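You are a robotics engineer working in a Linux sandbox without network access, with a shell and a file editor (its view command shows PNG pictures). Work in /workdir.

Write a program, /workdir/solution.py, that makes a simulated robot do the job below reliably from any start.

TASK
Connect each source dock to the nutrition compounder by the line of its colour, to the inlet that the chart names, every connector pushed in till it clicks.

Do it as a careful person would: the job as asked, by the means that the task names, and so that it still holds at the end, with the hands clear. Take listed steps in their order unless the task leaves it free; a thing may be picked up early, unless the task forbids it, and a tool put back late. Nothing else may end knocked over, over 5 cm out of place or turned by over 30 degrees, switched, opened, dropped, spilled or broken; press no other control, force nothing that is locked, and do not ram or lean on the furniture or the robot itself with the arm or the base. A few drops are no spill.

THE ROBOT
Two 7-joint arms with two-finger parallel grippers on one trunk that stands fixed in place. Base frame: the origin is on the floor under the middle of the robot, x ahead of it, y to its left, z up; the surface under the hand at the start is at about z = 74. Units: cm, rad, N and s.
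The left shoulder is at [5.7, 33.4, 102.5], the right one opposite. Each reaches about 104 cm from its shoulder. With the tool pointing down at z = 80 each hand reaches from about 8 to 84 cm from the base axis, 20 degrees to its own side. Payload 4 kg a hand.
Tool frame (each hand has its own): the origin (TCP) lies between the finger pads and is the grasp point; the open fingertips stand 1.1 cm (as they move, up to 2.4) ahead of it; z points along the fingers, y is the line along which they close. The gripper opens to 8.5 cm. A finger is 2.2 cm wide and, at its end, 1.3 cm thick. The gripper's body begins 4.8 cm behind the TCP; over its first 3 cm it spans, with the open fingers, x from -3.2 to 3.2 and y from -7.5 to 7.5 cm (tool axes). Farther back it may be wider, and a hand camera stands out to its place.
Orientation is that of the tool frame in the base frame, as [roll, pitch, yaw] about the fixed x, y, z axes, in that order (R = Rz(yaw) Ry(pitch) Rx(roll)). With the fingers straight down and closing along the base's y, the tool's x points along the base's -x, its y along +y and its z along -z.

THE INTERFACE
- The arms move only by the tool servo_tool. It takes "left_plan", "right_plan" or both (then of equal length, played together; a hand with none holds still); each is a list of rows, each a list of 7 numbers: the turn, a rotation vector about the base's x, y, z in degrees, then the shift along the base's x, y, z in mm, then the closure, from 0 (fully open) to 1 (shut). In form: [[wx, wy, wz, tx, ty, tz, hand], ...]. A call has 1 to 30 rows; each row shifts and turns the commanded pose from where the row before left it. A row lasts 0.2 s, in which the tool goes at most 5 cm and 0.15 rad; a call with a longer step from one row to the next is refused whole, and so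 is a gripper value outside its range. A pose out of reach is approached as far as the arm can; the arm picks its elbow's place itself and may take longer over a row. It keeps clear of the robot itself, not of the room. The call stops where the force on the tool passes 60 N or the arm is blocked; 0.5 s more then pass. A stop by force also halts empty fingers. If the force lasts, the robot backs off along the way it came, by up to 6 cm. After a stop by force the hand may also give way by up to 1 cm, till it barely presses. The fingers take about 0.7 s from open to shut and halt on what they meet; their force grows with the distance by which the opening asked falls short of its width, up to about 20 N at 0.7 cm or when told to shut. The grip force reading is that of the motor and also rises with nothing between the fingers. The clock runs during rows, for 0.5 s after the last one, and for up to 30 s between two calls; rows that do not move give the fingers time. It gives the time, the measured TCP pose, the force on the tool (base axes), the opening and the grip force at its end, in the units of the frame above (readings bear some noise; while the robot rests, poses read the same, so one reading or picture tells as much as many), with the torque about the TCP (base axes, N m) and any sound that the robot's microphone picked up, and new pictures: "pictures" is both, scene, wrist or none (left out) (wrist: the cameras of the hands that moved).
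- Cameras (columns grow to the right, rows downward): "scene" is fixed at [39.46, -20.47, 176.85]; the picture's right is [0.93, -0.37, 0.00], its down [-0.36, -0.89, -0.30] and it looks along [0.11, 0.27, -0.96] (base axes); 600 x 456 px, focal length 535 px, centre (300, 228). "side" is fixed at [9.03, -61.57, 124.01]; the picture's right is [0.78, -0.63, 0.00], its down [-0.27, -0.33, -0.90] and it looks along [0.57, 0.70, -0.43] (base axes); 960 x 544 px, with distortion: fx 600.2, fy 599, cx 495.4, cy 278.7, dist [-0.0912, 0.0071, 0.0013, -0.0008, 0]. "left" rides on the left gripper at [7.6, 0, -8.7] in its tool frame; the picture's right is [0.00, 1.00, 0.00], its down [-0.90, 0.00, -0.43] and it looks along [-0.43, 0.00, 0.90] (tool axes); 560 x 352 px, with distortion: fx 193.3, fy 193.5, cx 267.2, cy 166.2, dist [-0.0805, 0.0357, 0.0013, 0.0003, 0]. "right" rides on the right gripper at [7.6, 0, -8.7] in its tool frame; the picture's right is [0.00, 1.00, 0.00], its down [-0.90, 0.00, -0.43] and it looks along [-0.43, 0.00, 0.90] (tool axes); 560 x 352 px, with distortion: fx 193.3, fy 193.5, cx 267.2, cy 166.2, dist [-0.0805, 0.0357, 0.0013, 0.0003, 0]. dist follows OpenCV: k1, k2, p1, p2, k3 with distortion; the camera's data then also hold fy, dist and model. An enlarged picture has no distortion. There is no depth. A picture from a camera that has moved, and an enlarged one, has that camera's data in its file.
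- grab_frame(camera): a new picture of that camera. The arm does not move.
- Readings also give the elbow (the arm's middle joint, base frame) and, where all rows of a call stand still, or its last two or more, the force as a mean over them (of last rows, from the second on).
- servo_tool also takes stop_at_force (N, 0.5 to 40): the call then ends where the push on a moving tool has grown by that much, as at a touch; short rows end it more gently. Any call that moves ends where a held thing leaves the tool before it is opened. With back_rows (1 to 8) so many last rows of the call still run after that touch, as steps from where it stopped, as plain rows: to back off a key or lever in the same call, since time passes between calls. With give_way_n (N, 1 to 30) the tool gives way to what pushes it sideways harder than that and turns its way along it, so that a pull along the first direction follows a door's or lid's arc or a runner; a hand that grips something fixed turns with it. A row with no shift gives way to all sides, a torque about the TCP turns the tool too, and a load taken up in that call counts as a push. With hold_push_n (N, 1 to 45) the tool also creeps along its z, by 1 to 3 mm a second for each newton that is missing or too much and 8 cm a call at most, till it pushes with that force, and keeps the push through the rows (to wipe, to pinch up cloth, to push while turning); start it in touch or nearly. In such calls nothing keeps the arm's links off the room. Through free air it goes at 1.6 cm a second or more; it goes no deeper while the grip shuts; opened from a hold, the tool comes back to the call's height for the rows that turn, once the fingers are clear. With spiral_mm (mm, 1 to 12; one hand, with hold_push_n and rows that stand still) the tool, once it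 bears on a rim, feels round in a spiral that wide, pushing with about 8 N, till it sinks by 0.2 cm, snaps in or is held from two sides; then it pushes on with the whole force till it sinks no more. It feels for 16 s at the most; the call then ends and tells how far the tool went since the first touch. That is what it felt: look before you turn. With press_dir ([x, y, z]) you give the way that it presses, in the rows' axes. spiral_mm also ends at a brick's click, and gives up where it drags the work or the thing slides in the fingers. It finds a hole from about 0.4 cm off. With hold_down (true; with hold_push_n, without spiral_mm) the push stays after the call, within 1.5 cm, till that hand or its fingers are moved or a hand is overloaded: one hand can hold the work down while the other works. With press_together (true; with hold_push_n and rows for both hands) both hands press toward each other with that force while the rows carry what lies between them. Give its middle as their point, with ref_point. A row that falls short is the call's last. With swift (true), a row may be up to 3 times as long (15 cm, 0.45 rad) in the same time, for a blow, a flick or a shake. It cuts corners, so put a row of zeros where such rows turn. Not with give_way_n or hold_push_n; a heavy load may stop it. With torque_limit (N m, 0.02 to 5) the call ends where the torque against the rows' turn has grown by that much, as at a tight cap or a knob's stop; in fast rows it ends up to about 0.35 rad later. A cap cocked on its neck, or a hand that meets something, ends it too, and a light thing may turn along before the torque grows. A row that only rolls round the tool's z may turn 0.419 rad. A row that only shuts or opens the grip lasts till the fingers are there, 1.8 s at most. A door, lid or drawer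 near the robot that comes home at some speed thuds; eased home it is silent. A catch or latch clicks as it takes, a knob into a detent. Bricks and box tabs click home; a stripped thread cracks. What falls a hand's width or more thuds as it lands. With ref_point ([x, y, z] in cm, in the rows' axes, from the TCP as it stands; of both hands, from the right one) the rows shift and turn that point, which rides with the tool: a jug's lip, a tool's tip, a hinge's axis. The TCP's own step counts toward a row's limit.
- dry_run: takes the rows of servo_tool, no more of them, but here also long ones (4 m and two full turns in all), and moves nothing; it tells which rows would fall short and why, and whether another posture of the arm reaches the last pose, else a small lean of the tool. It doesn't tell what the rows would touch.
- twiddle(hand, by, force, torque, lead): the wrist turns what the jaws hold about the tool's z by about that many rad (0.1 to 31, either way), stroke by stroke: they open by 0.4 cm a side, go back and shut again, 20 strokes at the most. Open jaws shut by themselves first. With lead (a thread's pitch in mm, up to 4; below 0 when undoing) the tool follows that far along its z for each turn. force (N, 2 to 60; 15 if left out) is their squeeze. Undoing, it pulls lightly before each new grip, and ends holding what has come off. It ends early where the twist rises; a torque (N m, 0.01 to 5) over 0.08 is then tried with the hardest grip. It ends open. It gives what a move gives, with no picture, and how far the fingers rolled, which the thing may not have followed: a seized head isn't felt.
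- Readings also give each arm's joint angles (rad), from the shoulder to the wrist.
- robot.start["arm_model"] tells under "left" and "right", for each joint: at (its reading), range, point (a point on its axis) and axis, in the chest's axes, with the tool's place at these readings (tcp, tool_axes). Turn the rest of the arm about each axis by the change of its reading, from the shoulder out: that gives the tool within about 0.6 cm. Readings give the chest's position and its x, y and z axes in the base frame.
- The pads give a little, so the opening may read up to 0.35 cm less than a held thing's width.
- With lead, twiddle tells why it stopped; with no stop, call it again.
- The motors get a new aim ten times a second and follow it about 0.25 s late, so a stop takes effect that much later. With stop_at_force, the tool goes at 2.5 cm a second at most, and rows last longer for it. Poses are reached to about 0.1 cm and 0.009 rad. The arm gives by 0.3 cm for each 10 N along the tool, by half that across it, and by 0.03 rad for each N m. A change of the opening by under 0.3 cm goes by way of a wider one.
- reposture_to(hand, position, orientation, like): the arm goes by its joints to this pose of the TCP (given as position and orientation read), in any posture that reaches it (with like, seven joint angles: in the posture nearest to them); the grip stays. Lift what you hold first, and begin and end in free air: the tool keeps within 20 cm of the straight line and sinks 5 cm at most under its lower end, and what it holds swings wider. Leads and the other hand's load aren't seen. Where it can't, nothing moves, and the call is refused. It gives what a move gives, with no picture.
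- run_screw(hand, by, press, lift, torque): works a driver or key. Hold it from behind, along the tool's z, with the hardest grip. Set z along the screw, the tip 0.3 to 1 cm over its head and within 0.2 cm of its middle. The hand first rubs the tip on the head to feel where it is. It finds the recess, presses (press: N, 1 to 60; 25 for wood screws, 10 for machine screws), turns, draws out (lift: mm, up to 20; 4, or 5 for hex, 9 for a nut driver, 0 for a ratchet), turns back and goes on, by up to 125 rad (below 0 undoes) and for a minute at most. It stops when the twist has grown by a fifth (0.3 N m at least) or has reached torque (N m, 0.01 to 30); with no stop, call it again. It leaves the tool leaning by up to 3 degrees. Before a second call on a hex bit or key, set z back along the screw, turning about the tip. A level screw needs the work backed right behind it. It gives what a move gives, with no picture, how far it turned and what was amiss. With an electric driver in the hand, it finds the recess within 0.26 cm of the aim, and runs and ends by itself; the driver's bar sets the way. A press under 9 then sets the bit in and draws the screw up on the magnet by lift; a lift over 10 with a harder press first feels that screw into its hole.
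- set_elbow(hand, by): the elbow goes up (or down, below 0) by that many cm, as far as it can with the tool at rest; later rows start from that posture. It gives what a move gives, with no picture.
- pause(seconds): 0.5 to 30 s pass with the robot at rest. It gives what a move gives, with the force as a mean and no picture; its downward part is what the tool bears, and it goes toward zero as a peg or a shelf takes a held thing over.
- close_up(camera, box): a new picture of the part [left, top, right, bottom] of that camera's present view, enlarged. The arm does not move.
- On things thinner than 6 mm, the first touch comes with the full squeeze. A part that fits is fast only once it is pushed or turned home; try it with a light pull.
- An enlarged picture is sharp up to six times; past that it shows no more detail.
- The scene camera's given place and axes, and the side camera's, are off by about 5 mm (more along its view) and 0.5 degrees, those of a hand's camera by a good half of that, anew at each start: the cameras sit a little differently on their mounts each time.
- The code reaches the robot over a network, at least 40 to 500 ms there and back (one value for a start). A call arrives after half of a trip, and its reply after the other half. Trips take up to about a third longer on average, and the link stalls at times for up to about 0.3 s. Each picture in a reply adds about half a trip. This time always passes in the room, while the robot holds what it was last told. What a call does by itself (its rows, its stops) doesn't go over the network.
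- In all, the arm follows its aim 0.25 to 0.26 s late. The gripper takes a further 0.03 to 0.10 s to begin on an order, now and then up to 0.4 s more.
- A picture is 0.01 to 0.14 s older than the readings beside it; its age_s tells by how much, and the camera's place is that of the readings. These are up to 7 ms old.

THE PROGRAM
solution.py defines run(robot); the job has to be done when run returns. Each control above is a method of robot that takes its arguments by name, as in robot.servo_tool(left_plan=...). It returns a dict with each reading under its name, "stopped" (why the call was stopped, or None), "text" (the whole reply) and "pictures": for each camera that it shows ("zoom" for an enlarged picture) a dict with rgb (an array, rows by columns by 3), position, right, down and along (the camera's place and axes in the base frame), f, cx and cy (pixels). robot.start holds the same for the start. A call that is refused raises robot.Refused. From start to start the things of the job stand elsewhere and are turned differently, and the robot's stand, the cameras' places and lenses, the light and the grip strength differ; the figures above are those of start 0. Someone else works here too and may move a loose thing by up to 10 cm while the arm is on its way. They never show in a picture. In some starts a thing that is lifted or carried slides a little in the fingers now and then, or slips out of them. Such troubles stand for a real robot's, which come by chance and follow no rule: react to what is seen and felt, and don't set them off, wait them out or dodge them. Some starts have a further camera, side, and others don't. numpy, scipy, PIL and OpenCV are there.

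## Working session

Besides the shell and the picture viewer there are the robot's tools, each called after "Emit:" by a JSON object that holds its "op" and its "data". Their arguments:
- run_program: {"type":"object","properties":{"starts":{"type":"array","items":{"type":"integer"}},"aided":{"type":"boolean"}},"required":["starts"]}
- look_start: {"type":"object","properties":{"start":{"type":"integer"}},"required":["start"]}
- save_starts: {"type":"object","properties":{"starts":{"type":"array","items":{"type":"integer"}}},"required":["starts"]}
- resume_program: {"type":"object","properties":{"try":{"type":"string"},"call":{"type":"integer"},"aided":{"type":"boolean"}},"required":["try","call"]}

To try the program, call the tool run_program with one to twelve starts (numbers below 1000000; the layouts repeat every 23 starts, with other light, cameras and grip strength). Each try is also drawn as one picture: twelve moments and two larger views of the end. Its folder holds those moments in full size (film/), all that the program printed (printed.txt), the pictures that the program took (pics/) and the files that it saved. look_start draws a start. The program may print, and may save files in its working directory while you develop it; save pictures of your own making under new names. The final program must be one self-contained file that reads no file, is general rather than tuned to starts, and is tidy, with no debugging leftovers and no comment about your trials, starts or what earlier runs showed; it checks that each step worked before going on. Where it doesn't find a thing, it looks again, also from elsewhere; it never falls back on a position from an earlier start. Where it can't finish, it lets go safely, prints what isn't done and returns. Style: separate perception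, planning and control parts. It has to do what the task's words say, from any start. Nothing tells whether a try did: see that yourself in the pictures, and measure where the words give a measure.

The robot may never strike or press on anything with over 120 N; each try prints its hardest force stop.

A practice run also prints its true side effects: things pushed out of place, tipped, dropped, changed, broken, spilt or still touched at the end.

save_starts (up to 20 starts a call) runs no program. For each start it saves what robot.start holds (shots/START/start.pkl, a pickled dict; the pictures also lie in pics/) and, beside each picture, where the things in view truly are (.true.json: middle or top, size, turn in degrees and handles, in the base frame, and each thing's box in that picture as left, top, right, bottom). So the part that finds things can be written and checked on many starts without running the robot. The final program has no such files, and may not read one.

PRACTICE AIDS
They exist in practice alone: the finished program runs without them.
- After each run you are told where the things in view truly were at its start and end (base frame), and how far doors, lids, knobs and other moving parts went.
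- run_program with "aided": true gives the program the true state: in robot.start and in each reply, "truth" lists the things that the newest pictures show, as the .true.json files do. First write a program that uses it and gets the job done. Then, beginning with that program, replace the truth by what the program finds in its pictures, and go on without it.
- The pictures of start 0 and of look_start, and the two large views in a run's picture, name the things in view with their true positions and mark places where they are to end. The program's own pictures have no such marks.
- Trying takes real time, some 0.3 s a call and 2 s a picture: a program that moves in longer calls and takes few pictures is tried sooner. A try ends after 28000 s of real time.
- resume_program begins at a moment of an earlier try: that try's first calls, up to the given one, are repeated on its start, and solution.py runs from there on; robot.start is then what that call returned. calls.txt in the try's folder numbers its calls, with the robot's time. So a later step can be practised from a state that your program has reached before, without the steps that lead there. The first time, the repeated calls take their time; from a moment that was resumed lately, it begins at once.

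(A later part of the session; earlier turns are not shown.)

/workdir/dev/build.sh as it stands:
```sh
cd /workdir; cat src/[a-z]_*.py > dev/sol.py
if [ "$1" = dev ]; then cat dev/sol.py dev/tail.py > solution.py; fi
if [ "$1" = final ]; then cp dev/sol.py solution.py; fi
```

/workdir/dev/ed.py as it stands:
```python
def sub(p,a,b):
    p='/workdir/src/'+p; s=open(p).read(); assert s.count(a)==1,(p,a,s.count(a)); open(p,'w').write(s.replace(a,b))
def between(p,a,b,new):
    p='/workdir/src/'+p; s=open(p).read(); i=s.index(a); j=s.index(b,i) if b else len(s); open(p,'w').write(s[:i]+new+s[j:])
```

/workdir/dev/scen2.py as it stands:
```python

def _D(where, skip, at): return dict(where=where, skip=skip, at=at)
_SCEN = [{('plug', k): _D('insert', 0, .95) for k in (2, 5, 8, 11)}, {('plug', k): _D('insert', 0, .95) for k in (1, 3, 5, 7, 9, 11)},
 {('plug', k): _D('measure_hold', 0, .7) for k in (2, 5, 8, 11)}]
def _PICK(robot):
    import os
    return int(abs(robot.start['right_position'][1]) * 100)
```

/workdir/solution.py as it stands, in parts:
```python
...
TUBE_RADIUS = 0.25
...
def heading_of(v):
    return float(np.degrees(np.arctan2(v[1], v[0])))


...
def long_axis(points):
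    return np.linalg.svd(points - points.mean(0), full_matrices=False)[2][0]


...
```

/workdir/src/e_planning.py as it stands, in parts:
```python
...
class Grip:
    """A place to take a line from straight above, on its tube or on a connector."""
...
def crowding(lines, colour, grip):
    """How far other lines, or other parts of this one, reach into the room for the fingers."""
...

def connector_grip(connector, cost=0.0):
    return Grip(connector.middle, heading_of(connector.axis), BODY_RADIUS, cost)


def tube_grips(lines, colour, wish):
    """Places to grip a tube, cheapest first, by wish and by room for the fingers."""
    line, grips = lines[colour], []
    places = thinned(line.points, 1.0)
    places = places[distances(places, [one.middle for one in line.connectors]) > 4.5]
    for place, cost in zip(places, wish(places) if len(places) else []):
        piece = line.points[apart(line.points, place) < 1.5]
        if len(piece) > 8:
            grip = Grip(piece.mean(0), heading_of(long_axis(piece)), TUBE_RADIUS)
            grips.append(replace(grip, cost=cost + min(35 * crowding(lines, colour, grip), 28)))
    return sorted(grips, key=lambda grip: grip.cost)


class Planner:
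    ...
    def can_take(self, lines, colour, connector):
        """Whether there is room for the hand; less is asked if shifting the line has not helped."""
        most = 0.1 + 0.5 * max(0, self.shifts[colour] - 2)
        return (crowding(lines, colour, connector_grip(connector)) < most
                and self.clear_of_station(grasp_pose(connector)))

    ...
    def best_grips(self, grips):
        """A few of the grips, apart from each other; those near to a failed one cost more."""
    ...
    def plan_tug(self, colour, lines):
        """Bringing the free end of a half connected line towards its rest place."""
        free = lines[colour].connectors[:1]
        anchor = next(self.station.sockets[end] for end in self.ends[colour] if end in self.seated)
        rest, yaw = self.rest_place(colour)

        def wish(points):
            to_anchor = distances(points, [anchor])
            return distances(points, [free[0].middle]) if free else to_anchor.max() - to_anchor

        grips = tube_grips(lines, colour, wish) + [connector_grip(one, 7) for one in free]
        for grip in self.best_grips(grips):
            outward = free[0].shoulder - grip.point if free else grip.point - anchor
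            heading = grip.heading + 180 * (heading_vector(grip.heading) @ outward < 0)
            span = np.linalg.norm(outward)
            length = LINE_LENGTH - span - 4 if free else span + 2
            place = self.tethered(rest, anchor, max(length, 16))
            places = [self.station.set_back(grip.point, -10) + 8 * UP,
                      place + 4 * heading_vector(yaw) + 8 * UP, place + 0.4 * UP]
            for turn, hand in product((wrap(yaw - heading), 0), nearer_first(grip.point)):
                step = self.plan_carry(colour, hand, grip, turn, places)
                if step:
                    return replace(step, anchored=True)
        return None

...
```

View /workdir/dev/m.png

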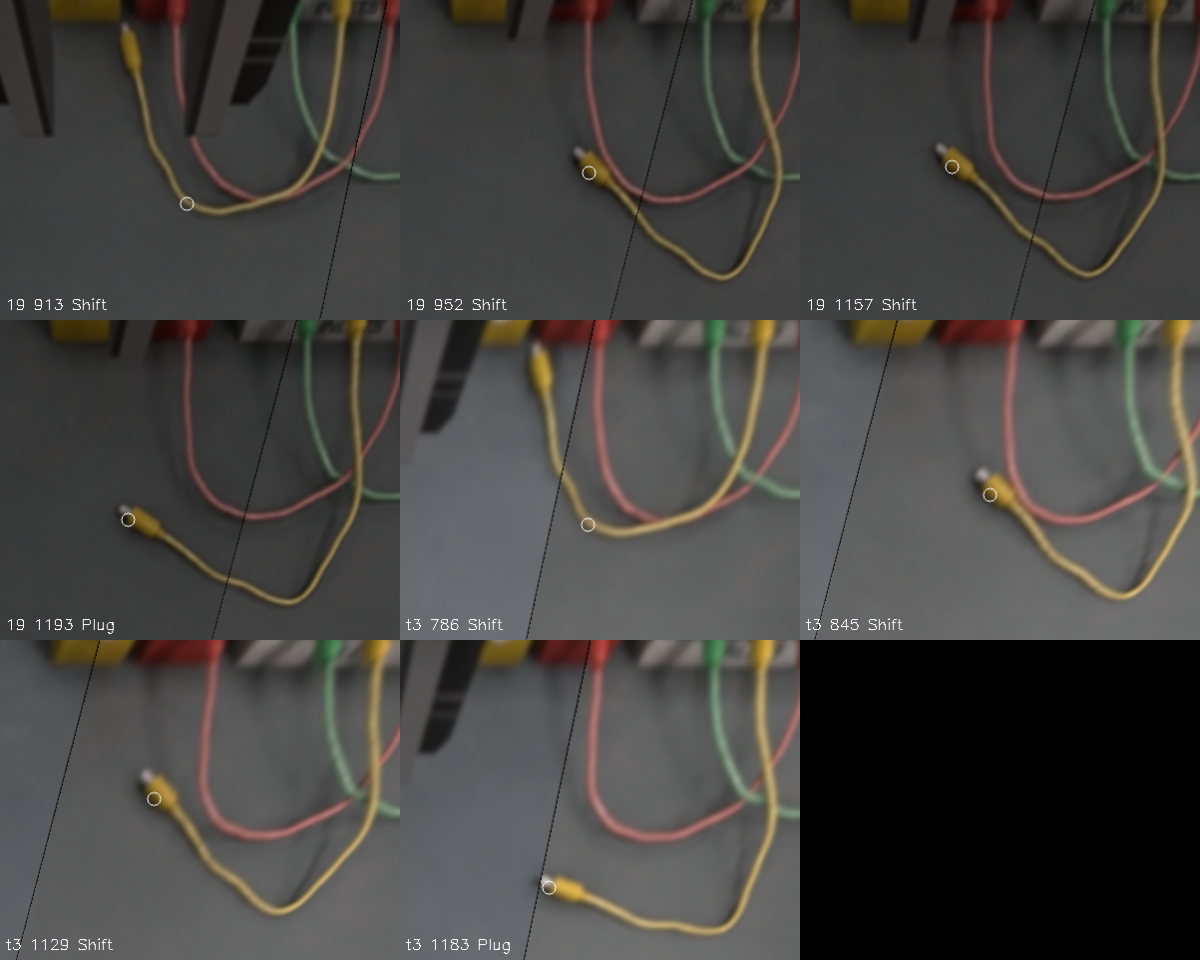

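```bash
cd /workdir/dev; python3 - <<'E'
from ed import *
sub('e_planning.py','''def connector_grip(connector, cost=0.0):
''','''def with_crowding_cost(lines, colour, grip):
    return replace(grip, cost=grip.cost + min(35 * crowding(lines, colour, grip), 28))


def connector_grip(connector, cost=0.0):
''')
sub('e_planning.py','''            grip = Grip(piece.mean(0), heading_of(long_axis(piece)), TUBE_RADIUS)
            grips.append(replace(grip, cost=cost + min(35 * crowding(lines, colour, grip), 28)))
''','''            grip = Grip(piece.mean(0), heading_of(long_axis(piece)), TUBE_RADIUS, cost)
            grips.append(with_crowding_cost(lines, colour, grip))
''')
sub('e_planning.py','''        grips = tube_grips(lines, colour, wish) + [connector_grip(one, 7) for one in free]
        for grip in self.best_grips(grips):
''','''        grips = [with_crowding_cost(lines, colour, connector_grip(one, 7)) for one in free]
        for grip in self.best_grips(grips + tube_grips(lines, colour, wish)):
''')
sub('e_planning.py','LINE_LENGTH - span - 4 if','LINE_LENGTH - span - 2.5 if')
sub('e_planning.py','self.shifts[colour] - 2)','self.shifts[colour] - 3)')
E
cd ..; sh dev/build.sh dev; cat dev/scen2.py dev/faults.py >> solution.py; rm -f runs/024_*/data.pkl
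```

```text
(no output)
```

Emit:
{"op": "run_program", "data": {"starts": [47,3,19], "aided": true}}

```text
start 47: the program ran to its end; ended at 1096 s after 622 calls; force stops 0; side effects: none; picture: runs/025_start47/film.png
truly, at the start (base frame, cm): yellow line middle [50.8, -12.3, 74.3]; yellow connector middle [61.8, -4.6, 74.7], turned -85.0 degrees; yellow connector middle [62.5, -18.6, 74.7], turned -88.0 degrees; red line middle [50.5, 37.4, 74.3]; red connector middle [63.7, 38.6, 74.7], turned -117.0 degrees; red connector middle [57.4, 26.1, 74.7], turned -117.0 degrees; green line middle [50.6, -13.8, 74.5]; green connector middle [63.8, -13.5, 74.7], turned -121.0 degrees; green connector middle [56.7, -25.6, 74.7], turned -121.0 degrees; blue line middle [53.3, 18.9, 74.3]; blue connector middle [66.5, 18.1, 74.7], turned -125.0 degrees; blue connector middle [58.5, 6.7, 74.7], turned -125.0 degrees; glucose bottle middle [76.3, 17.0, 87.9], turned -90.0 degrees; amino acid bottle middle [76.3, 25.5, 87.9], turned -90.0 degrees; saline bottle middle [76.3, -17.0, 87.9], turned -90.0 degrees; sterile water bottle middle [76.3, -25.5, 87.9], turned -90.0 degrees
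truly, at the end (base frame, cm): yellow line middle [60.1, 14.1, 77.3]; yellow connector middle [70.1, 25.5, 79.0], turned -90.0 degrees; yellow connector middle [70.1, 2.2, 79.0], turned -90.0 degrees; red line middle [59.6, 7.3, 76.8]; red connector middle [70.1, 17.0, 79.0], turned -90.0 degrees; red connector middle [70.1, -2.2, 79.0], turned -90.0 degrees; green line middle [60.3, -5.1, 76.8]; green connector middle [70.1, 6.6, 79.0], turned -90.0 degrees; green connector middle [70.1, -17.0, 79.0], turned -91.0 degrees; blue line middle [59.5, -15.9, 76.8]; blue connector middle [70.1, -6.6, 79.0], turned -90.0 degrees; blue connector middle [70.0, -25.5, 79.0], turned -90.0 degrees
Setback: the left hand was stopped: the held thing left the tool.
Setback: the right hand was stopped: the held thing left the tool.
Setback: the right hand was stopped: the held thing left the tool.
Setback: the left hand was stopped: the held thing left the tool.
Setback: the left hand was stopped: the held thing left the tool.
Setback: the left hand was stopped: the held thing left the tool.
All eight connectors have clicked in.

start 3: the program ran to its end; ended at 1055 s after 560 calls; force stops 0; side effects: none; picture: runs/025_start3/film.png
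truly, at the start (base frame, cm): yellow line middle [56.3, -20.5, 74.3]; yellow connector middle [67.3, -14.5, 74.7], turned -97.0 degrees; yellow connector middle [67.9, -26.9, 74.7], turned -89.0 degrees; red line middle [53.3, 19.1, 74.3]; red connector middle [60.7, 30.1, 74.7], turned -65.0 degrees; red connector middle [66.5, 17.4, 74.7], turned -65.0 degrees; green line middle [55.1, -19.1, 74.5]; green connector middle [70.8, -22.2, 74.7], turned -122.0 degrees; green connector middle [50.6, -33.7, 74.7], turned -168.0 degrees; blue line middle [54.6, -1.6, 74.3]; blue connector middle [65.4, 6.1, 74.7], turned -87.0 degrees; blue connector middle [66.3, -7.9, 74.7], turned -87.0 degrees; amino acid bottle middle [76.3, 15.5, 87.9], turned -90.0 degrees; glucose bottle middle [76.3, 7.0, 87.9], turned -90.0 degrees; saline bottle middle [76.2, -27.0, 87.9], turned -90.0 degrees; sterile water bottle middle [76.2, -35.5, 87.9], turned -90.0 degrees
truly, at the end (base frame, cm): yellow line middle [60.1, 3.7, 77.0]; yellow connector middle [70.1, 15.5, 78.9], turned -90.0 degrees; yellow connector middle [70.1, -7.8, 79.0], turned -90.0 degrees; red line middle [59.6, -2.8, 76.7]; red connector middle [70.1, 7.0, 78.9], turned -90.0 degrees; red connector middle [70.1, -12.2, 79.0], turned -90.0 degrees; green line middle [60.3, -15.1, 76.9]; green connector middle [70.1, -3.4, 79.0], turned -90.0 degrees; green connector middle [70.1, -27.0, 79.0], turned -90.0 degrees; blue line middle [59.5, -26.0, 76.7]; blue connector middle [70.1, -16.6, 79.0], turned -90.0 degrees; blue connector middle [70.1, -35.5, 78.9], turned -90.0 degrees
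Setback: the right hand was stopped: the held thing left the tool.
Setback: the left hand was stopped: the held thing left the tool.
Setback: the red connector is no longer where it was.
Setback: the right hand was stopped: the held thing left the tool.
Setback: the left hand was stopped: the held thing left the tool.
All eight connectors have clicked in.

start 19: the program ran to its end; ended at 1049 s after 543 calls; force stops 0; side effects: none; picture: runs/025_start19/film.png
truly, at the start (base frame, cm): yellow line middle [51.7, -4.9, 74.3]; yellow connector middle [59.2, 6.0, 74.7], turned -66.0 degrees; yellow connector middle [64.9, -6.8, 74.7], turned -66.0 degrees; red line middle [50.7, 46.8, 74.3]; red connector middle [63.3, 51.1, 74.7], turned -103.0 degrees; red connector middle [60.1, 37.4, 74.7], turned -103.0 degrees; green line middle [59.7, -20.3, 74.3]; green connector middle [70.2, -12.2, 74.7], turned -84.0 degrees; green connector middle [71.7, -26.1, 74.7], turned -84.0 degrees; blue line middle [56.9, 21.8, 74.3]; blue connector middle [67.7, 29.6, 74.7], turned -86.0 degrees; blue connector middle [68.7, 15.6, 74.7], turned -86.0 degrees; saline bottle middle [76.2, -7.0, 87.9], turned -90.0 degrees; glucose bottle middle [76.3, 27.0, 87.9], turned -90.0 degrees; amino acid bottle middle [76.3, 35.5, 87.9], turned -90.0 degrees; sterile water bottle middle [76.2, -15.5, 87.9], turned -90.0 degrees
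truly, at the end (base frame, cm): yellow line middle [60.1, 24.3, 77.3]; yellow connector middle [70.2, 35.5, 79.0], turned -90.0 degrees; yellow connector middle [70.1, 12.2, 79.0], turned -91.0 degrees; red line middle [59.7, 17.3, 76.5]; red connector middle [70.1, 27.0, 79.0], turned -90.0 degrees; red connector middle [70.1, 7.8, 79.0], turned -90.0 degrees; green line middle [60.3, 4.4, 77.2]; green connector middle [70.1, 16.6, 79.0], turned -89.0 degrees; green connector middle [70.1, -7.0, 79.0], turned -90.0 degrees; blue line middle [59.5, -6.1, 77.2]; blue connector middle [70.1, 3.4, 79.0], turned -90.0 degrees; blue connector middle [70.1, -15.5, 79.0], turned -90.0 degrees
Setback: the left hand was stopped: the held thing left the tool.
Setback: the right hand was stopped: the held thing left the tool.
Setback: the right hand was stopped: the held thing left the tool.
Setback: the left hand was stopped: the held thing left the tool.
All eight connectors have clicked in.
```

```bash
cd /workdir; rm -f runs/025_*/data.pkl; sh dev/build.sh final; wc solution.py; awk 'length>100 {print FILENAME": "FNR}' solution.py; python3 -m pyflakes solution.py 2>&1 | head; grep -n -i -E "truth|debug|trial|start [0-9]|earlier|open\(|pickle|run [0-9]" solution.py; python3 - <<'E'
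import ast,re
s=open('/workdir/solution.py').read(); t=ast.parse(s)
names=[n.name for n in ast.walk(t) if isinstance(n,(ast.FunctionDef,ast.ClassDef))]+[x.id for n in t.body if isinstance(n,ast.Assign) for tg in n.targets for x in ast.walk(tg) if isinstance(x,ast.Name)]
print([n for n in names if len(re.findall(r'\b'+n+r'\b',s))<2])
import random; random.seed(5)
L=list(range(23)); random.shuffle(L)
print([random.randrange(10,43000)*23+l for l in L], L)
E
tail -c 200 solution.py | cat -A | tail -3; md5sum solution.py
```

```text
 1658  8503 76460 solution.py
python3.13: No module named pyflakes
[]
[274687, 587249, 240796, 108672, 209410, 931648, 930929, 670738, 191205, 199551, 2920, 8239, 315943, 325015, 250234, 251161, 436294, 473009, 300012, 813020, 943402, 308898, 274064] [21, 13, 9, 20, 18, 10, 4, 12, 6, 3, 22, 5, 15, 2, 17, 1, 7, 14, 0, 16, 11, 8, 19]
        print(f"Not done: {item}.")$
    if not undone:$
        print("All eight connectors have clicked in.")$
84bfbd195469d9ef8e92231655ffc5e1  solution.py
```

Emit:
{"op": "run_program", "data": {"starts": [274687,587249,240796,108672,209410,931648,930929,670738,191205,199551,2920,8239]}}

```text
start 274687: the program ran to its end; ended at 775 s after 397 calls; force stops 0; side effects: none; picture: runs/026_start274687/film.png
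truly, at the start (base frame, cm): yellow line middle [48.5, -6.1, 74.4]; yellow connector middle [57.4, 3.7, 74.8], turned -74.0 degrees; yellow connector middle [61.4, -9.7, 74.7], turned -74.0 degrees; red line middle [51.8, 26.7, 74.3]; red connector middle [63.4, 33.1, 74.7], turned -93.0 degrees; red connector middle [62.7, 19.1, 74.7], turned -93.0 degrees; green line middle [55.0, -28.0, 74.3]; green connector middle [68.2, -26.4, 74.7], turned -115.0 degrees; green connector middle [62.3, -39.1, 74.7], turned -115.0 degrees; blue line middle [56.2, 6.1, 74.3]; blue connector middle [69.2, 9.1, 74.7], turned -109.0 degrees; blue connector middle [64.7, -4.2, 74.7], turned -109.0 degrees; sterile water bottle middle [76.2, -30.5, 87.9], turned -90.0 degrees; saline bottle middle [76.2, -22.0, 87.9], turned -90.0 degrees; glucose bottle middle [76.3, 12.0, 87.9], turned -90.0 degrees; amino acid bottle middle [76.3, 20.5, 87.9], turned -90.0 degrees
truly, at the end (base frame, cm): yellow line middle [60.1, 8.7, 77.1]; yellow connector middle [70.1, 20.5, 79.0], turned -90.0 degrees; yellow connector middle [70.1, -2.8, 79.0], turned -90.0 degrees; red line middle [59.6, 2.3, 76.7]; red connector middle [70.1, 12.0, 79.0], turned -90.0 degrees; red connector middle [70.1, -7.2, 79.0], turned -90.0 degrees; green line middle [60.3, -10.1, 76.8]; green connector middle [70.1, 1.6, 79.0], turned -90.0 degrees; green connector middle [70.1, -22.0, 79.0], turned -90.0 degrees; blue line middle [59.6, -20.9, 76.6]; blue connector middle [70.1, -11.6, 79.0], turned -90.0 degrees; blue connector middle [70.1, -30.5, 78.9], turned -90.0 degrees
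All eight connectors have clicked in.

start 587249: the program ran to its end; ended at 630 s after 390 calls; force stops 0; side effects: none; picture: runs/026_start587249/film.png
truly, at the start (base frame, cm): yellow line middle [49.3, 2.1, 74.4]; yellow connector middle [57.7, 12.6, 74.8], turned -69.0 degrees; yellow connector middle [62.3, -0.8, 74.7], turned -71.0 degrees; red line middle [42.5, 22.3, 74.4]; red connector middle [53.5, 31.6, 74.7], turned -76.0 degrees; red connector middle [53.8, 15.6, 74.8], turned -87.0 degrees; green line middle [64.1, -27.8, 74.3]; green connector middle [70.5, -16.2, 74.7], turned -60.0 degrees; green connector middle [77.4, -28.3, 74.7], turned -60.0 degrees; blue line middle [54.3, 16.1, 74.3]; blue connector middle [67.5, 17.8, 74.7], turned -114.0 degrees; blue connector middle [61.6, 5.0, 74.7], turned -115.0 degrees; saline bottle middle [76.2, -12.0, 87.9], turned -90.0 degrees; sterile water bottle middle [76.2, -20.5, 87.9], turned -90.0 degrees; glucose bottle middle [76.3, 22.0, 87.9], turned -90.0 degrees; amino acid bottle middle [76.3, 30.5, 87.9], turned -90.0 degrees
truly, at the end (base frame, cm): yellow line middle [60.1, 18.8, 77.1]; yellow connector middle [70.2, 30.5, 79.0], turned -90.0 degrees; yellow connector middle [70.1, 7.2, 79.0], turned -90.0 degrees; red line middle [59.6, 12.4, 76.6]; red connector middle [70.2, 22.0, 79.0], turned -90.0 degrees; red connector middle [70.1, 2.8, 78.9], turned -90.0 degrees; green line middle [60.3, -0.1, 76.6]; green connector middle [70.1, 11.6, 79.0], turned -90.0 degrees; green connector middle [70.1, -12.0, 78.9], turned -90.0 degrees; blue line middle [59.6, -11.0, 76.7]; blue connector middle [70.1, -1.6, 79.0], turned -90.0 degrees; blue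 connector middle [70.1, -20.5, 79.0], turned -90.0 degrees
All eight connectors have clicked in.

start 240796: the program ran to its end; ended at 623 s after 382 calls; force stops 0; side effects: none; picture: runs/026_start240796/film.png
truly, at the start (base frame, cm): yellow line middle [50.9, -9.0, 74.4]; yellow connector middle [63.4, -5.2, 74.8], turned -106.0 degrees; yellow connector middle [60.2, -18.8, 74.7], turned -105.0 degrees; red line middle [61.7, 35.4, 74.3]; red connector middle [74.9, 33.6, 74.7], turned -129.0 degrees; red connector middle [66.1, 22.8, 74.7], turned -129.0 degrees; green line middle [56.1, -28.1, 74.3]; green connector middle [67.4, -21.1, 74.7], turned -90.0 degrees; green connector middle [67.4, -35.1, 74.7], turned -90.0 degrees; blue line middle [50.7, 1.7, 74.5]; blue connector middle [58.6, 12.0, 74.7], turned -70.0 degrees; blue connector middle [64.0, -0.8, 74.8], turned -71.0 degrees; amino acid bottle middle [76.3, 25.5, 87.9], turned -90.0 degrees; glucose bottle middle [76.3, 17.0, 87.9], turned -90.0 degrees; saline bottle middle [76.3, -17.0, 87.9], turned -90.0 degrees; sterile water bottle middle [76.3, -25.5, 87.9], turned -90.0 degrees
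truly, at the end (base frame, cm): yellow line middle [60.1, 13.7, 77.2]; yellow connector middle [70.1, 25.5, 79.0], turned -90.0 degrees; yellow connector middle [70.1, 2.2, 79.0], turned -90.0 degrees; red line middle [59.7, 7.2, 76.5]; red connector middle [70.1, 17.0, 79.0], turned -90.0 degrees; red connector middle [70.1, -2.2, 79.0], turned -90.0 degrees; green line middle [60.2, -5.1, 77.0]; green connector middle [70.1, 6.6, 79.0], turned -90.0 degrees; green connector middle [70.1, -17.0, 79.0], turned -90.0 degrees; blue line middle [59.5, -15.9, 76.8]; blue connector middle [70.2, -6.6, 79.0], turned -90.0 degrees; blue connector middle [70.1, -25.5, 78.9], turned -90.0 degrees
All eight connectors have clicked in.

start 108672: the program ran to its end; ended at 640 s after 392 calls; force stops 0; side effects: none; picture: runs/026_start108672/film.png
truly, at the start (base frame, cm): yellow line middle [46.5, -13.5, 74.4]; yellow connector middle [56.4, -4.7, 74.8], turned -81.0 degrees; yellow connector middle [59.0, -18.5, 74.7], turned -81.0 degrees; red line middle [54.2, 21.0, 74.3]; red connector middle [61.9, 31.9, 74.7], turned -67.0 degrees; red connector middle [67.4, 19.0, 74.7], turned -67.0 degrees; green line middle [43.0, -44.1, 74.3]; green connector middle [48.1, -31.9, 74.7], turned -55.0 degrees; green connector middle [56.2, -43.3, 74.7], turned -55.0 degrees; blue line middle [56.2, -4.0, 74.3]; blue connector middle [67.8, 2.5, 74.7], turned -92.0 degrees; blue connector middle [67.2, -11.4, 74.7], turned -92.0 degrees; glucose bottle middle [76.3, 7.0, 87.9], turned -90.0 degrees; amino acid bottle middle [76.3, 15.5, 87.9], turned -90.0 degrees; saline bottle middle [76.3, -27.0, 87.9], turned -90.0 degrees
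truly, at the end (base frame, cm): yellow line middle [60.1, 3.7, 77.2]; yellow connector middle [70.1, 15.5, 79.0], turned -90.0 degrees; yellow connector middle [70.1, -7.8, 79.0], turned -90.0 degrees; red line middle [59.7, -2.6, 76.4]; red connector middle [70.1, 7.0, 79.0], turned -90.0 degrees; red connector middle [70.1, -12.2, 78.9], turned -90.0 degrees; green line middle [60.2, -15.1, 76.9]; green connector middle [70.1, -3.4, 79.0], turned -90.0 degrees; green connector middle [70.1, -27.0, 79.0], turned -90.0 degrees; blue line middle [59.6, -25.9, 76.8]; blue connector middle [70.1, -16.6, 79.0], turned -90.0 degrees; blue connector middle [70.1, -35.5, 79.0], turned -90.0 degrees
All eight connectors have clicked in.

start 209410: the program ran to its end; ended at 647 s after 373 calls; force stops 0; side effects: none; picture: runs/026_start209410/film.png
truly, at the start (base frame, cm): yellow line middle [45.6, -10.8, 74.3]; yellow connector middle [57.1, -4.1, 74.7], turned -92.0 degrees; yellow connector middle [56.7, -18.1, 74.7], turned -92.0 degrees; red line middle [46.4, 8.6, 74.3]; red connector middle [54.6, 19.1, 74.7], turned -70.0 degrees; red connector middle [59.4, 5.9, 74.8], turned -70.0 degrees; green line middle [55.1, -46.7, 74.3]; green connector middle [60.4, -34.5, 74.7], turned -55.0 degrees; green connector middle [68.4, -46.0, 74.7], turned -55.0 degrees; blue line middle [58.7, 10.1, 74.3]; blue connector middle [67.7, 19.9, 74.7], turned -74.0 degrees; blue connector middle [71.5, 6.4, 74.7], turned -74.0 degrees; sterile water bottle middle [76.2, -30.5, 87.9], turned -90.0 degrees; saline bottle middle [76.2, -22.0, 87.9], turned -90.0 degrees; amino acid bottle middle [76.3, 20.5, 87.9], turned -90.0 degrees; glucose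 bottle middle [76.3, 12.0, 87.9], turned -90.0 degrees
truly, at the end (base frame, cm): yellow line middle [60.1, 8.7, 77.1]; yellow connector middle [70.1, 20.5, 79.0], turned -90.0 degrees; yellow connector middle [70.1, -2.8, 79.0], turned -90.0 degrees; red line middle [59.6, 2.2, 76.6]; red connector middle [70.1, 12.0, 78.9], turned -91.0 degrees; red connector middle [70.1, -7.2, 79.0], turned -90.0 degrees; green line middle [60.3, -10.1, 76.7]; green connector middle [70.1, 1.6, 79.0], turned -90.0 degrees; green connector middle [70.1, -22.0, 79.0], turned -90.0 degrees; blue line middle [59.6, -21.0, 76.8]; blue connector middle [70.1, -11.6, 79.0], turned -90.0 degrees; blue connector middle [70.1, -30.5, 79.0], turned -90.0 degrees
All eight connectors have clicked in.

start 931648: the program ran to its end; ended at 650 s after 383 calls; force stops 0; side effects: none; picture: runs/026_start931648/film.png
truly, at the start (base frame, cm): yellow line middle [51.9, -17.6, 74.3]; yellow connector middle [65.1, -15.4, 74.7], turned -112.0 degrees; yellow connector middle [59.7, -28.3, 74.7], turned -112.0 degrees; red line middle [54.2, 15.3, 74.3]; red connector middle [60.2, 27.2, 74.7], turned -59.0 degrees; red connector middle [67.5, 15.2, 74.7], turned -59.0 degrees; green line middle [49.3, -33.4, 74.4]; green connector middle [56.0, -22.1, 74.8], turned -63.0 degrees; green connector middle [62.7, -34.4, 74.7], turned -63.0 degrees; blue line middle [48.7, 0.0, 74.3]; blue connector middle [61.5, 3.6, 74.7], turned -106.0 degrees; blue connector middle [57.7, -9.8, 74.7], turned -106.0 degrees; saline bottle middle [76.2, -27.0, 87.9], turned -90.0 degrees; sterile water bottle middle [76.2, -35.5, 87.9], turned -90.0 degrees; amino acid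 bottle middle [76.3, 15.5, 87.9], turned -90.0 degrees; glucose bottle middle [76.3, 7.0, 87.9], turned -90.0 degrees
truly, at the end (base frame, cm): yellow line middle [60.1, 3.7, 77.1]; yellow connector middle [70.1, 15.5, 79.0], turned -90.0 degrees; yellow connector middle [70.1, -7.8, 79.0], turned -90.0 degrees; red line middle [59.6, -2.8, 76.7]; red connector middle [70.1, 7.0, 78.9], turned -90.0 degrees; red connector middle [70.1, -12.2, 79.0], turned -90.0 degrees; green line middle [60.3, -15.1, 76.8]; green connector middle [70.1, -3.4, 79.0], turned -89.0 degrees; green connector middle [70.1, -27.0, 79.0], turned -90.0 degrees; blue line middle [59.6, -26.0, 76.8]; blue connector middle [70.1, -16.6, 79.0], turned -90.0 degrees; blue connector middle [70.1, -35.5, 79.0], turned -90.0 degrees
All eight connectors have clicked in.

start 930929: the program ran to its end; ended at 598 s after 370 calls; force stops 0; side effects: none; picture: runs/026_start930929/film.png
truly, at the start (base frame, cm): yellow line middle [47.2, 2.5, 74.3]; yellow connector middle [59.6, 7.3, 74.7], turned -100.0 degrees; yellow connector middle [57.0, -6.4, 74.7], turned -100.0 degrees; red line middle [45.0, 27.9, 74.3]; red connector middle [56.8, 34.1, 74.7], turned -94.0 degrees; red connector middle [55.8, 20.2, 74.7], turned -94.0 degrees; green line middle [51.3, -26.1, 74.3]; green connector middle [64.6, -24.9, 74.7], turned -117.0 degrees; green connector middle [58.2, -37.4, 74.7], turned -117.0 degrees; blue line middle [56.8, 15.0, 74.3]; blue connector middle [64.8, 25.7, 74.7], turned -68.0 degrees; blue connector middle [69.9, 12.7, 74.7], turned -68.0 degrees; sterile water bottle middle [76.2, -25.5, 87.9], turned -90.0 degrees; saline bottle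 middle [76.2, -17.0, 87.9], turned -90.0 degrees; glucose bottle middle [76.3, 17.0, 87.9], turned -90.0 degrees; amino acid bottle middle [76.3, 25.5, 87.9], turned -90.0 degrees
truly, at the end (base frame, cm): yellow line middle [60.1, 13.8, 77.1]; yellow connector middle [70.2, 25.5, 79.0], turned -90.0 degrees; yellow connector middle [70.1, 2.2, 78.9], turned -91.0 degrees; red line middle [59.6, 7.3, 76.7]; red connector middle [70.2, 17.0, 79.0], turned -90.0 degrees; red connector middle [70.1, -2.2, 79.0], turned -90.0 degrees; green line middle [60.3, -5.1, 76.6]; green connector middle [70.1, 6.6, 79.0], turned -90.0 degrees; green connector middle [70.1, -17.0, 78.9], turned -90.0 degrees; blue line middle [59.6, -16.0, 76.8]; blue connector middle [70.1, -6.6, 79.0], turned -90.0 degrees; blue connector middle [70.1, -25.5, 79.0], turned -90.0 degrees
All eight connectors have clicked in.

start 670738: the program ran to its end; ended at 777 s after 377 calls; force stops 0; side effects: none; picture: runs/026_start670738/film.png
truly, at the start (base frame, cm): yellow line middle [46.2, -4.2, 74.3]; yellow connector middle [55.9, 4.9, 74.8], turned -79.0 degrees; yellow connector middle [58.7, -8.8, 74.7], turned -79.0 degrees; red line middle [54.8, 15.7, 74.3]; red connector middle [64.3, 25.0, 74.7], turned -77.0 degrees; red connector middle [67.4, 11.3, 74.7], turned -77.0 degrees; green line middle [49.3, -28.9, 74.3]; green connector middle [62.3, -26.1, 74.7], turned -110.0 degrees; green connector middle [57.6, -39.3, 74.7], turned -110.0 degrees; blue line middle [53.3, 10.5, 74.4]; blue connector middle [65.1, 16.7, 74.7], turned -99.0 degrees; blue connector middle [62.9, 2.9, 74.7], turned -99.0 degrees; glucose bottle middle [76.2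, 17.0, 87.9], turned -90.0 degrees; amino acid bottle middle [76.2, 25.5, 87.9], turned -90.0 degrees; saline bottle middle [76.2, -17.0, 87.9], turned -90.0 degrees; sterile water bottle middle [76.2, -25.5, 87.9], turned -90.0 degrees
truly, at the end (base frame, cm): yellow line middle [60.1, 13.7, 77.1]; yellow connector middle [70.1, 25.5, 79.0], turned -90.0 degrees; yellow connector middle [70.1, 2.2, 79.0], turned -90.0 degrees; red line middle [59.6, 7.2, 76.7]; red connector middle [70.1, 17.0, 79.0], turned -90.0 degrees; red connector middle [70.1, -2.2, 79.0], turned -90.0 degrees; green line middle [60.3, -5.1, 76.7]; green connector middle [70.1, 6.6, 79.0], turned -89.0 degrees; green connector middle [70.1, -17.0, 79.0], turned -90.0 degrees; blue line middle [60.1, -17.0, 77.2]; blue connector middle [70.1, -6.6, 79.0], turned -90.0 degrees; blue connector middle [70.1, -25.5, 79.0], turned -90.0 degrees
All eight connectors have clicked in.

start 191205: the program ran to its end; ended at 631 s after 393 calls; force stops 0; side effects: none; picture: runs/026_start191205/film.png
truly, at the start (base frame, cm): yellow line middle [57.5, -11.8, 74.3]; yellow connector middle [68.5, -4.1, 74.7], turned -89.0 degrees; yellow connector middle [69.1, -19.2, 74.7], turned -90.0 degrees; red line middle [50.4, 36.0, 74.3]; red connector middle [63.7, 37.3, 74.7], turned -117.0 degrees; red connector middle [56.8, 23.7, 74.7], turned -123.0 degrees; green line middle [53.2, -12.1, 74.5]; green connector middle [64.8, -16.1, 74.7], turned -140.0 degrees; green connector middle [58.0, -23.7, 74.7], turned -127.0 degrees; blue line middle [57.9, 20.2, 74.3]; blue connector middle [71.0, 22.2, 74.7], turned -113.0 degrees; blue connector middle [65.6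, 9.3, 74.7], turned -113.0 degrees; glucose bottle middle [76.3, 17.0, 87.9], turned -90.0 degrees; amino acid bottle middle [76.3, 25.5, 87.9], turned -90.0 degrees; saline bottle middle [76.3, -17.0, 87.9], turned -90.0 degrees; sterile water bottle middle [76.3, -25.5, 87.9], turned -90.0 degrees
truly, at the end (base frame, cm): yellow line middle [60.0, 13.8, 77.0]; yellow connector middle [70.1, 25.5, 79.0], turned -90.0 degrees; yellow connector middle [70.1, 2.2, 78.9], turned -90.0 degrees; red line middle [59.7, 7.3, 76.4]; red connector middle [70.1, 17.0, 79.0], turned -90.0 degrees; red connector middle [70.1, -2.2, 79.0], turned -90.0 degrees; green line middle [60.2, -5.1, 76.8]; green connector middle [70.1, 6.6, 78.9], turned -90.0 degrees; green connector middle [70.1, -17.0, 79.0], turned -90.0 degrees; blue line middle [59.6, -15.8, 76.8]; blue connector middle [70.1, -6.6, 79.0], turned -90.0 degrees; blue connector middle [70.1, -25.5, 79.0], turned -90.0 degrees
All eight connectors have clicked in.

start 199551: the program ran to its end; ended at 1256 s after 712 calls; force stops 0; side effects: none; picture: runs/026_start199551/film.png
truly, at the start (base frame, cm): yellow line middle [56.3, -20.5, 74.3]; yellow connector middle [67.3, -14.5, 74.7], turned -97.0 degrees; yellow connector middle [67.9, -26.9, 74.7], turned -89.0 degrees; red line middle [53.3, 19.1, 74.3]; red connector middle [60.7, 30.1, 74.7], turned -65.0 degrees; red connector middle [66.5, 17.4, 74.7], turned -65.0 degrees; green line middle [55.1, -19.1, 74.5]; green connector middle [70.8, -22.2, 74.7], turned -122.0 degrees; green connector middle [50.6, -33.7, 74.7], turned -168.0 degrees; blue line middle [54.6, -1.6, 74.3]; blue connector middle [65.4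, 6.1, 74.7], turned -87.0 degrees; blue connector middle [66.3, -7.9, 74.7], turned -87.0 degrees; amino acid bottle middle [76.3, 15.5, 87.9], turned -90.0 degrees; glucose bottle middle [76.3, 7.0, 87.9], turned -90.0 degrees; sterile water bottle middle [76.2, -35.5, 87.9], turned -90.0 degrees; saline bottle middle [76.2, -27.0, 87.9], turned -90.0 degrees
truly, at the end (base frame, cm): yellow line middle [60.3, 2.0, 77.0]; yellow connector middle [69.9, 15.4, 79.0], turned -86.0 degrees; yellow connector middle [70.0, -7.8, 79.0], turned -90.0 degrees; red line middle [60.9, -3.3, 77.4]; red connector middle [70.0, 6.9, 79.0], turned -88.0 degrees; red connector middle [70.1, -12.2, 79.1], turned -90.0 degrees; green line middle [60.5, -15.0, 76.3]; green connector middle [70.1, -3.4, 79.0], turned -90.0 degrees; green connector middle [70.1, -27.0, 79.0], turned -91.0 degrees; blue line middle [59.6, -26.1, 76.5]; blue connector middle [70.1, -16.6, 78.9], turned -90.0 degrees; blue connector middle [70.1, -35.5, 79.0], turned -90.0 degrees
Setback: the right hand was stopped: stopped in row 4 (right hand): the force on the tool changed by as much as was asked; the commanded pose now lies on the row's line, as far along as the tool got.
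Setback: a finger came down on something.
Setback: there is no room to take the red line.
Setback: there is no room to take the red line.
Setback: there is no room to take the red line.
Setback: the left hand was stopped: stopped in row 4 (left hand): the force on the tool changed by as much as was asked; the commanded pose now lies on the row's line, as far along as the tool got.
Setback: the red connector is no longer where it was.
Setback: the red connector is no longer where it was.
Setback: the fingers shut to 0.09 cm on what should be 0.5 cm wide.
Setback: the red connector is no longer where it was.
Setback: the red connector is no longer where it was.
Setback: the left hand was stopped: stopped in row 4 (left hand): the force on the tool changed by as much as was asked; the commanded pose now lies on the row's line, as far along as the tool got.
Setback: the fingers shut to 0.04 cm on what should be 0.5 cm wide.
Setback: the left hand was stopped: stopped in row 12 (left hand): the force on the tool changed by as much as was asked; the commanded pose now lies on the row's line, as far along as the tool got.
All eight connectors have clicked in.

start 2920: the program ran to its end; ended at 676 s after 360 calls; force stops 0; side effects: none; picture: runs/026_start2920/film.png
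truly, at the start (base frame, cm): yellow line middle [54.5, -13.8, 74.4]; yellow connector middle [61.3, -3.3, 74.7], turned -60.0 degrees; yellow connector middle [68.3, -15.4, 74.7], turned -60.0 degrees; red line middle [48.5, 27.4, 74.3]; red connector middle [57.4, 37.2, 74.7], turned -74.0 degrees; red connector middle [61.3, 23.8, 74.7], turned -74.0 degrees; green line middle [42.3, -26.5, 74.3]; green connector middle [54.2, -20.6, 74.7], turned -96.0 degrees; green connector middle [52.8, -34.5, 74.7], turned -96.0 degrees; blue line middle [57.5, -1.0, 74.3]; blue connector middle [69.1, 5.4, 74.7], turned -93.0 degrees; blue connector middle [68.4, -8.5, 74.7], turned -93.0 degrees; saline bottle middle [76.2, -17.0, 87.9], turned -90.0 degrees; sterile water bottle middle [76.2, -25.5, 87.9], turned -90.0 degrees; glucose bottle middle [76.3, 17.0, 87.9], turned -90.0 degrees; amino acid bottle middle [76.3, 25.5, 87.9], turned -90.0 degrees
truly, at the end (base frame, cm): yellow line middle [60.1, 14.5, 77.3]; yellow connector middle [70.2, 25.5, 79.0], turned -90.0 degrees; yellow connector middle [70.1, 2.2, 79.0], turned -90.0 degrees; red line middle [59.6, 7.3, 76.8]; red connector middle [70.2, 17.0, 79.0], turned -90.0 degrees; red connector middle [70.1, -2.2, 79.0], turned -90.0 degrees; green line middle [60.3, -5.1, 76.8]; green connector middle [70.2, 6.6, 79.0], turned -90.0 degrees; green connector middle [70.1, -17.0, 79.0], turned -90.0 degrees; blue line middle [59.6, -16.0, 76.7]; blue connector middle [70.1, -6.6, 79.0], turned -90.0 degrees; blue connector middle [70.1, -25.5, 79.0], turned -90.0 degrees
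All eight connectors have clicked in.

start 8239: the program ran to its end; ended at 579 s after 354 calls; force stops 0; side effects: none; picture: runs/026_start8239/film.png
truly, at the start (base frame, cm): yellow line middle [53.9, -14.0, 74.3]; yellow connector middle [64.1, -5.6, 74.7], turned -82.0 degrees; yellow connector middle [66.1, -19.4, 74.7], turned -82.0 degrees; red line middle [58.1, 41.5, 74.3]; red connector middle [71.3, 43.0, 74.7], turned -115.0 degrees; red connector middle [65.4, 30.4, 74.7], turned -115.0 degrees; green line middle [44.7, -33.0, 74.3]; green connector middle [51.7, -22.2, 74.7], turned -67.0 degrees; green connector middle [58.1, -34.0, 74.7], turned -63.0 degrees; blue line middle [54.1, 15.1, 74.3]; blue connector middle [64.4, 23.4, 74.7], turned -83.0 degrees; blue connector middle [66.1, 9.5, 74.7], turned -83.0 degrees; saline bottle middle [76.2, -17.0, 87.9], turned -90.0 degrees; sterile water bottle middle [76.2, -25.5, 87.9], turned -90.0 degrees; glucose bottle middle [76.3, 17.0, 87.9], turned -90.0 degrees; amino acid bottle middle [76.3, 25.5, 87.9], turned -90.0 degrees
truly, at the end (base frame, cm): yellow line middle [60.1, 13.7, 77.2]; yellow connector middle [70.1, 25.5, 79.0], turned -90.0 degrees; yellow connector middle [70.1, 2.2, 79.0], turned -90.0 degrees; red line middle [59.6, 7.3, 76.8]; red connector middle [70.2, 17.0, 79.0], turned -90.0 degrees; red connector middle [70.1, -2.2, 79.0], turned -90.0 degrees; green line middle [60.3, -5.1, 76.7]; green connector middle [70.1, 6.6, 79.0], turned -90.0 degrees; green connector middle [70.1, -17.0, 78.9], turned -90.0 degrees; blue line middle [59.5, -16.0, 76.9]; blue connector middle [70.1, -6.6, 79.0], turned -90.0 degrees; blue connector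 middle [70.1, -25.5, 79.0], turned -90.0 degrees
All eight connectors have clicked in.
```

View /workdir/runs/026_start199551/film.png

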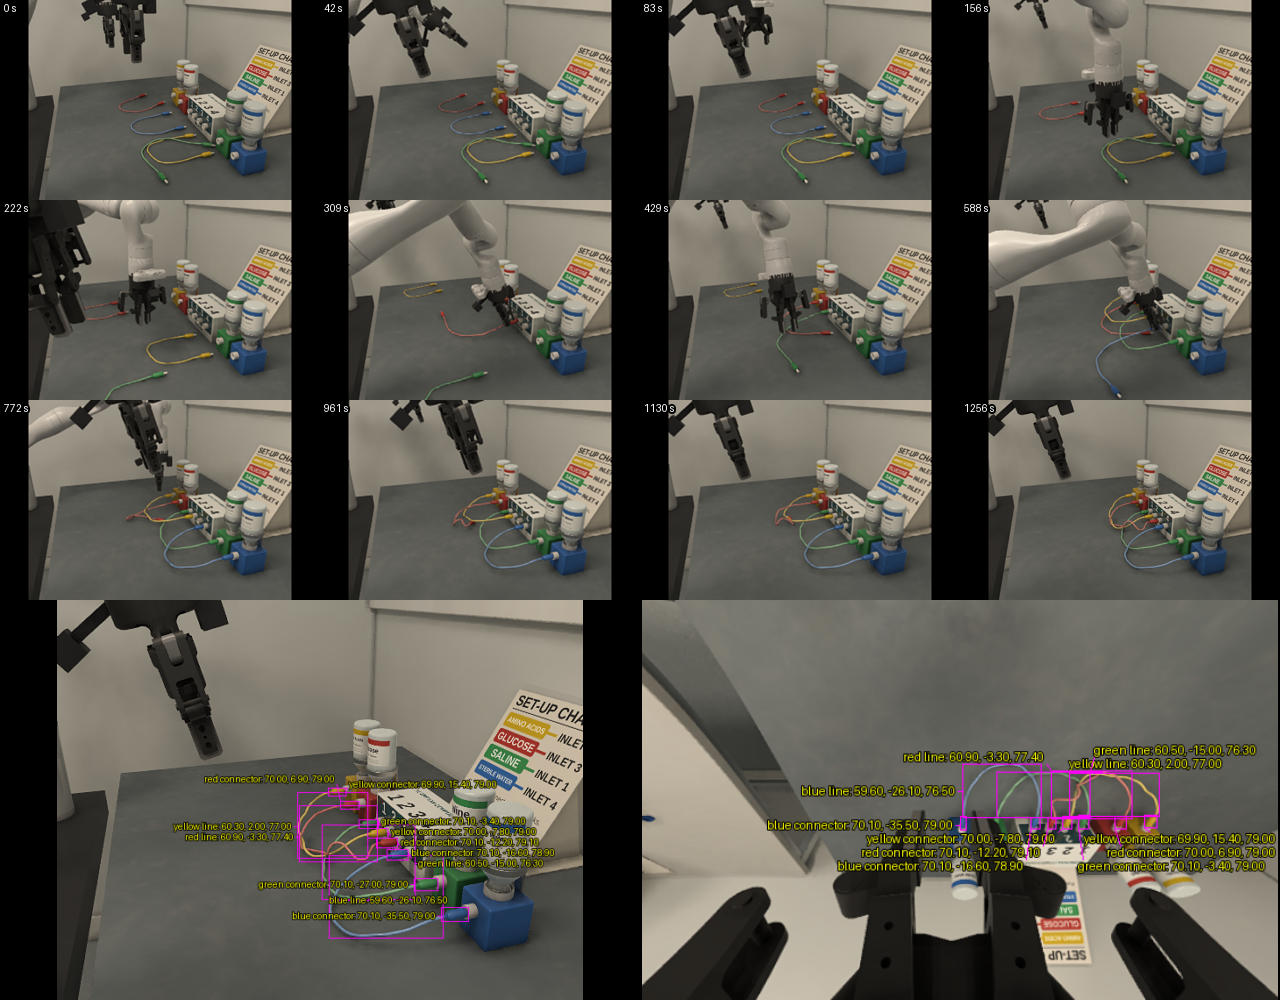

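```bash
cd /workdir/runs/026_start199551; head -3 calls.txt | cut -c1-250; wc -l calls.txt; ls pics | wc -l; ls pics | head -5; grep -n -i -E "snap|pop|stopped" calls.txt | cut -c1-160 | head -5
```

```text
1 4.0 s reposture_to
2 7.3 s reposture_to
3 7.4 s close_up
712 calls.txt
380
000_left.json
000_left.png
000_right.json
000_right.png
000_scene.json
```

```bash
cd /workdir/runs/026_start199551; ls pics | sed -n '7,12p'; cat pics/$(ls pics | sed -n 9p) | head -c 600; echo; awk '$2>575 && $2<760' calls.txt | awk '{printf "%s:%s:%s ", $1, $2, substr($4,1,3)}'; echo; ls pics | grep png | tr '\n' ' ' | cut -c1-3000
```

```text
000_side.json
000_side.png
004_zoom.json
004_zoom.png
005_zoom.json
005_zoom.png
{"position": [25.03, 32.94, 112.64], "right": [0.2562, 0.9666, 0.0026], "down": [0.4629, -0.1251, 0.8775], "along": [0.8486, -0.2237, -0.4795], "f": 184.1, "cx": 270.8, "cy": 165.5, "age_s": 0.097}
358:576.2:ser 359:577.1:ser 360:578.7:ser 361:583.5:ser 362:583.5:clo 363:586.0:ser 364:587.1:ser 365:588.3:ser 366:589.4:ser 367:590.6:ser 368:591.7:ser 369:592.9:ser 370:594.0:ser 371:595.2:ser 372:596.3:ser 373:597.5:ser 374:598.7:ser 375:599.8:ser 376:600.8:ser 377:601.5:ser 378:602.5:ser 379:604.8:ser 380:608.0:rep 381:608.1:clo 382:608.2:clo 383:608.2:clo 384:608.3:clo 385:613.8:rep 386:615.5:ser 387:615.6:clo 388:617.1:ser 389:618.7:ser 390:619.8:ser 391:621.4:ser 392:625.0:ser 393:625.0:clo 394:627.7:ser 395:628.8:ser 396:630.0:ser 397:631.1:ser 398:632.3:ser 399:633.5:ser 400:634.6:ser 401:635.8:ser 402:636.9:ser 403:638.1:ser 404:639.3:ser 405:640.2:ser 406:641.0:ser 407:641.9:ser 408:644.1:ser 409:646.8:rep 410:651.3:rep 411:653.3:ser 412:653.3:clo 413:655.1:ser 414:659.6:rep 415:662.3:rep 416:664.2:ser 417:664.3:clo 418:666.0:ser 419:667.0:rep 420:668.8:ser 421:668.8:clo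 422:670.2:ser 423:671.4:rep 424:673.2:ser 425:673.2:clo 426:674.8:ser 427:677.8:rep 428:677.9:clo 429:677.9:clo 430:678.0:clo 431:678.1:clo 432:681.5:rep 433:692.3:rep 434:694.0:ser 435:694.1:clo 436:695.6:ser 437:696.4:ser 438:697.1:ser 439:698.7:ser 440:699.7:ser 441:710.4:ser 442:714.3:ser 443:715.1:ser 444:715.9:ser 445:717.0:ser 446:719.8:ser 447:722.2:rep 448:732.1:rep 449:732.1:clo 450:732.2:clo 451:732.3:clo 452:732.4:clo 453:736.5:rep 454:742.1:rep 455:743.8:ser 456:743.9:clo 457:747.5:ser 458:748.2:ser 459:749.3:ser 460:751.6:ser 461:759.7:rep 
000_left.png 000_right.png 000_scene.png 000_side.png 004_zoom.png 005_zoom.png 012_zoom.png 013_zoom.png 015_zoom.png 017_zoom.png 020_zoom.png 022_zoom.png 024_zoom.png 030_zoom.png 031_zoom.png 034_zoom.png 036_zoom.png 038_zoom.png 041_zoom.png 043_zoom.png 047_zoom.png 049_zoom.png 050_zoom.png 051_zoom.png 055_zoom.png 067_zoom.png 068_zoom.png 069_zoom.png 070_zoom.png 075_zoom.png 089_zoom.png 090_zoom.png 091_zoom.png 092_zoom.png 096_zoom.png 107_zoom.png 108_zoom.png 109_zoom.png 110_zoom.png 114_zoom.png 126_zoom.png 127_zoom.png 128_zoom.png 129_zoom.png 134_zoom.png 149_zoom.png 150_zoom.png 151_zoom.png 152_zoom.png 157_zoom.png 165_zoom.png 211_zoom.png 212_zoom.png 213_zoom.png 214_zoom.png 217_zoom.png 225_zoom.png 246_zoom.png 247_zoom.png 248_zoom.png 249_zoom.png 253_zoom.png 260_zoom.png 281_zoom.png 282_zoom.png 283_zoom.png 284_zoom.png 288_zoom.png 295_zoom.png 315_zoom.png 316_zoom.png 317_zoom.png 318_zoom.png 322_zoom.png 331_zoom.png 354_zoom.png 355_zoom.png 356_zoom.png 357_zoom.png 360_zoom.png 369_zoom.png 392_zoom.png 393_zoom.png 394_zoom.png 395_zoom.png 398_zoom.png 405_zoom.png 425_zoom.png 426_zoom.png 427_zoom.png 428_zoom.png 431_zoom.png 438_zoom.png 458_zoom.png 463_zoom.png 467_zoom.png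 471_zoom.png 474_zoom.png 475_zoom.png 476_zoom.png 477_zoom.png 482_zoom.png 497_zoom.png 498_zoom.png 499_zoom.png 500_zoom.png 504_zoom.png 511_zoom.png 512_zoom.png 513_zoom.png 514_zoom.png 517_zoom.png 520_zoom.png 524_zoom.png 525_zoom.png 526_zoom.png 527_zoom.png 530_zoom.png 532_zoom.png 536_zoom.png 537_zoom.png 538_zoom.png 539_zoom.png 544_zoom.png 548_zoom.png 549_zoom.png 550_zoom.png 551_zoom.png 554_zoom.png 556_zoom.png 558_zoom.png 569_zoom.png 570_zoom.png 571_zoom.png 572_zoom.png 576_zoom.png 591_zoom.png 592_zoom.png 593_zoom.png 594_zoom.png 598_zoom.png 602_zoom.png 603_zoom.png 604_zoom.png 605_zoom.png 609_zoom.png 614_zoom.png 615_zoom.png 616_zoom.png 617_zoom.png 621_zoom.png 623_zoom.png 625_zoom.png 635_zoom.png 636_zoom.png 637_zoom.png 638_zoom.png 643_zoom.png 647_zoom.png 648_zoom.png 649_zoom.png 650_zoom.png 654_zoom.png 658_zoom.png 659_zoom.png 660_zoom.png 661_zoom.png 665_zoom.png 667_zoom.png 680_zoom.png 681_zoom.png 682_zoom.png 683_zoom.png 686_zoom.png 688_zoom.png 698_zoom.png 699_zoom.png 700_zoom.png 701_zoom.png 705_zoom.png 707_zoom.png 709_zoom.png 721_zoom.png 722_zoom.png 723_zoom.png 724_zoom.png 728_zoom.png 737_zoom.png 762_zoom.png 767_zoom.png 
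```

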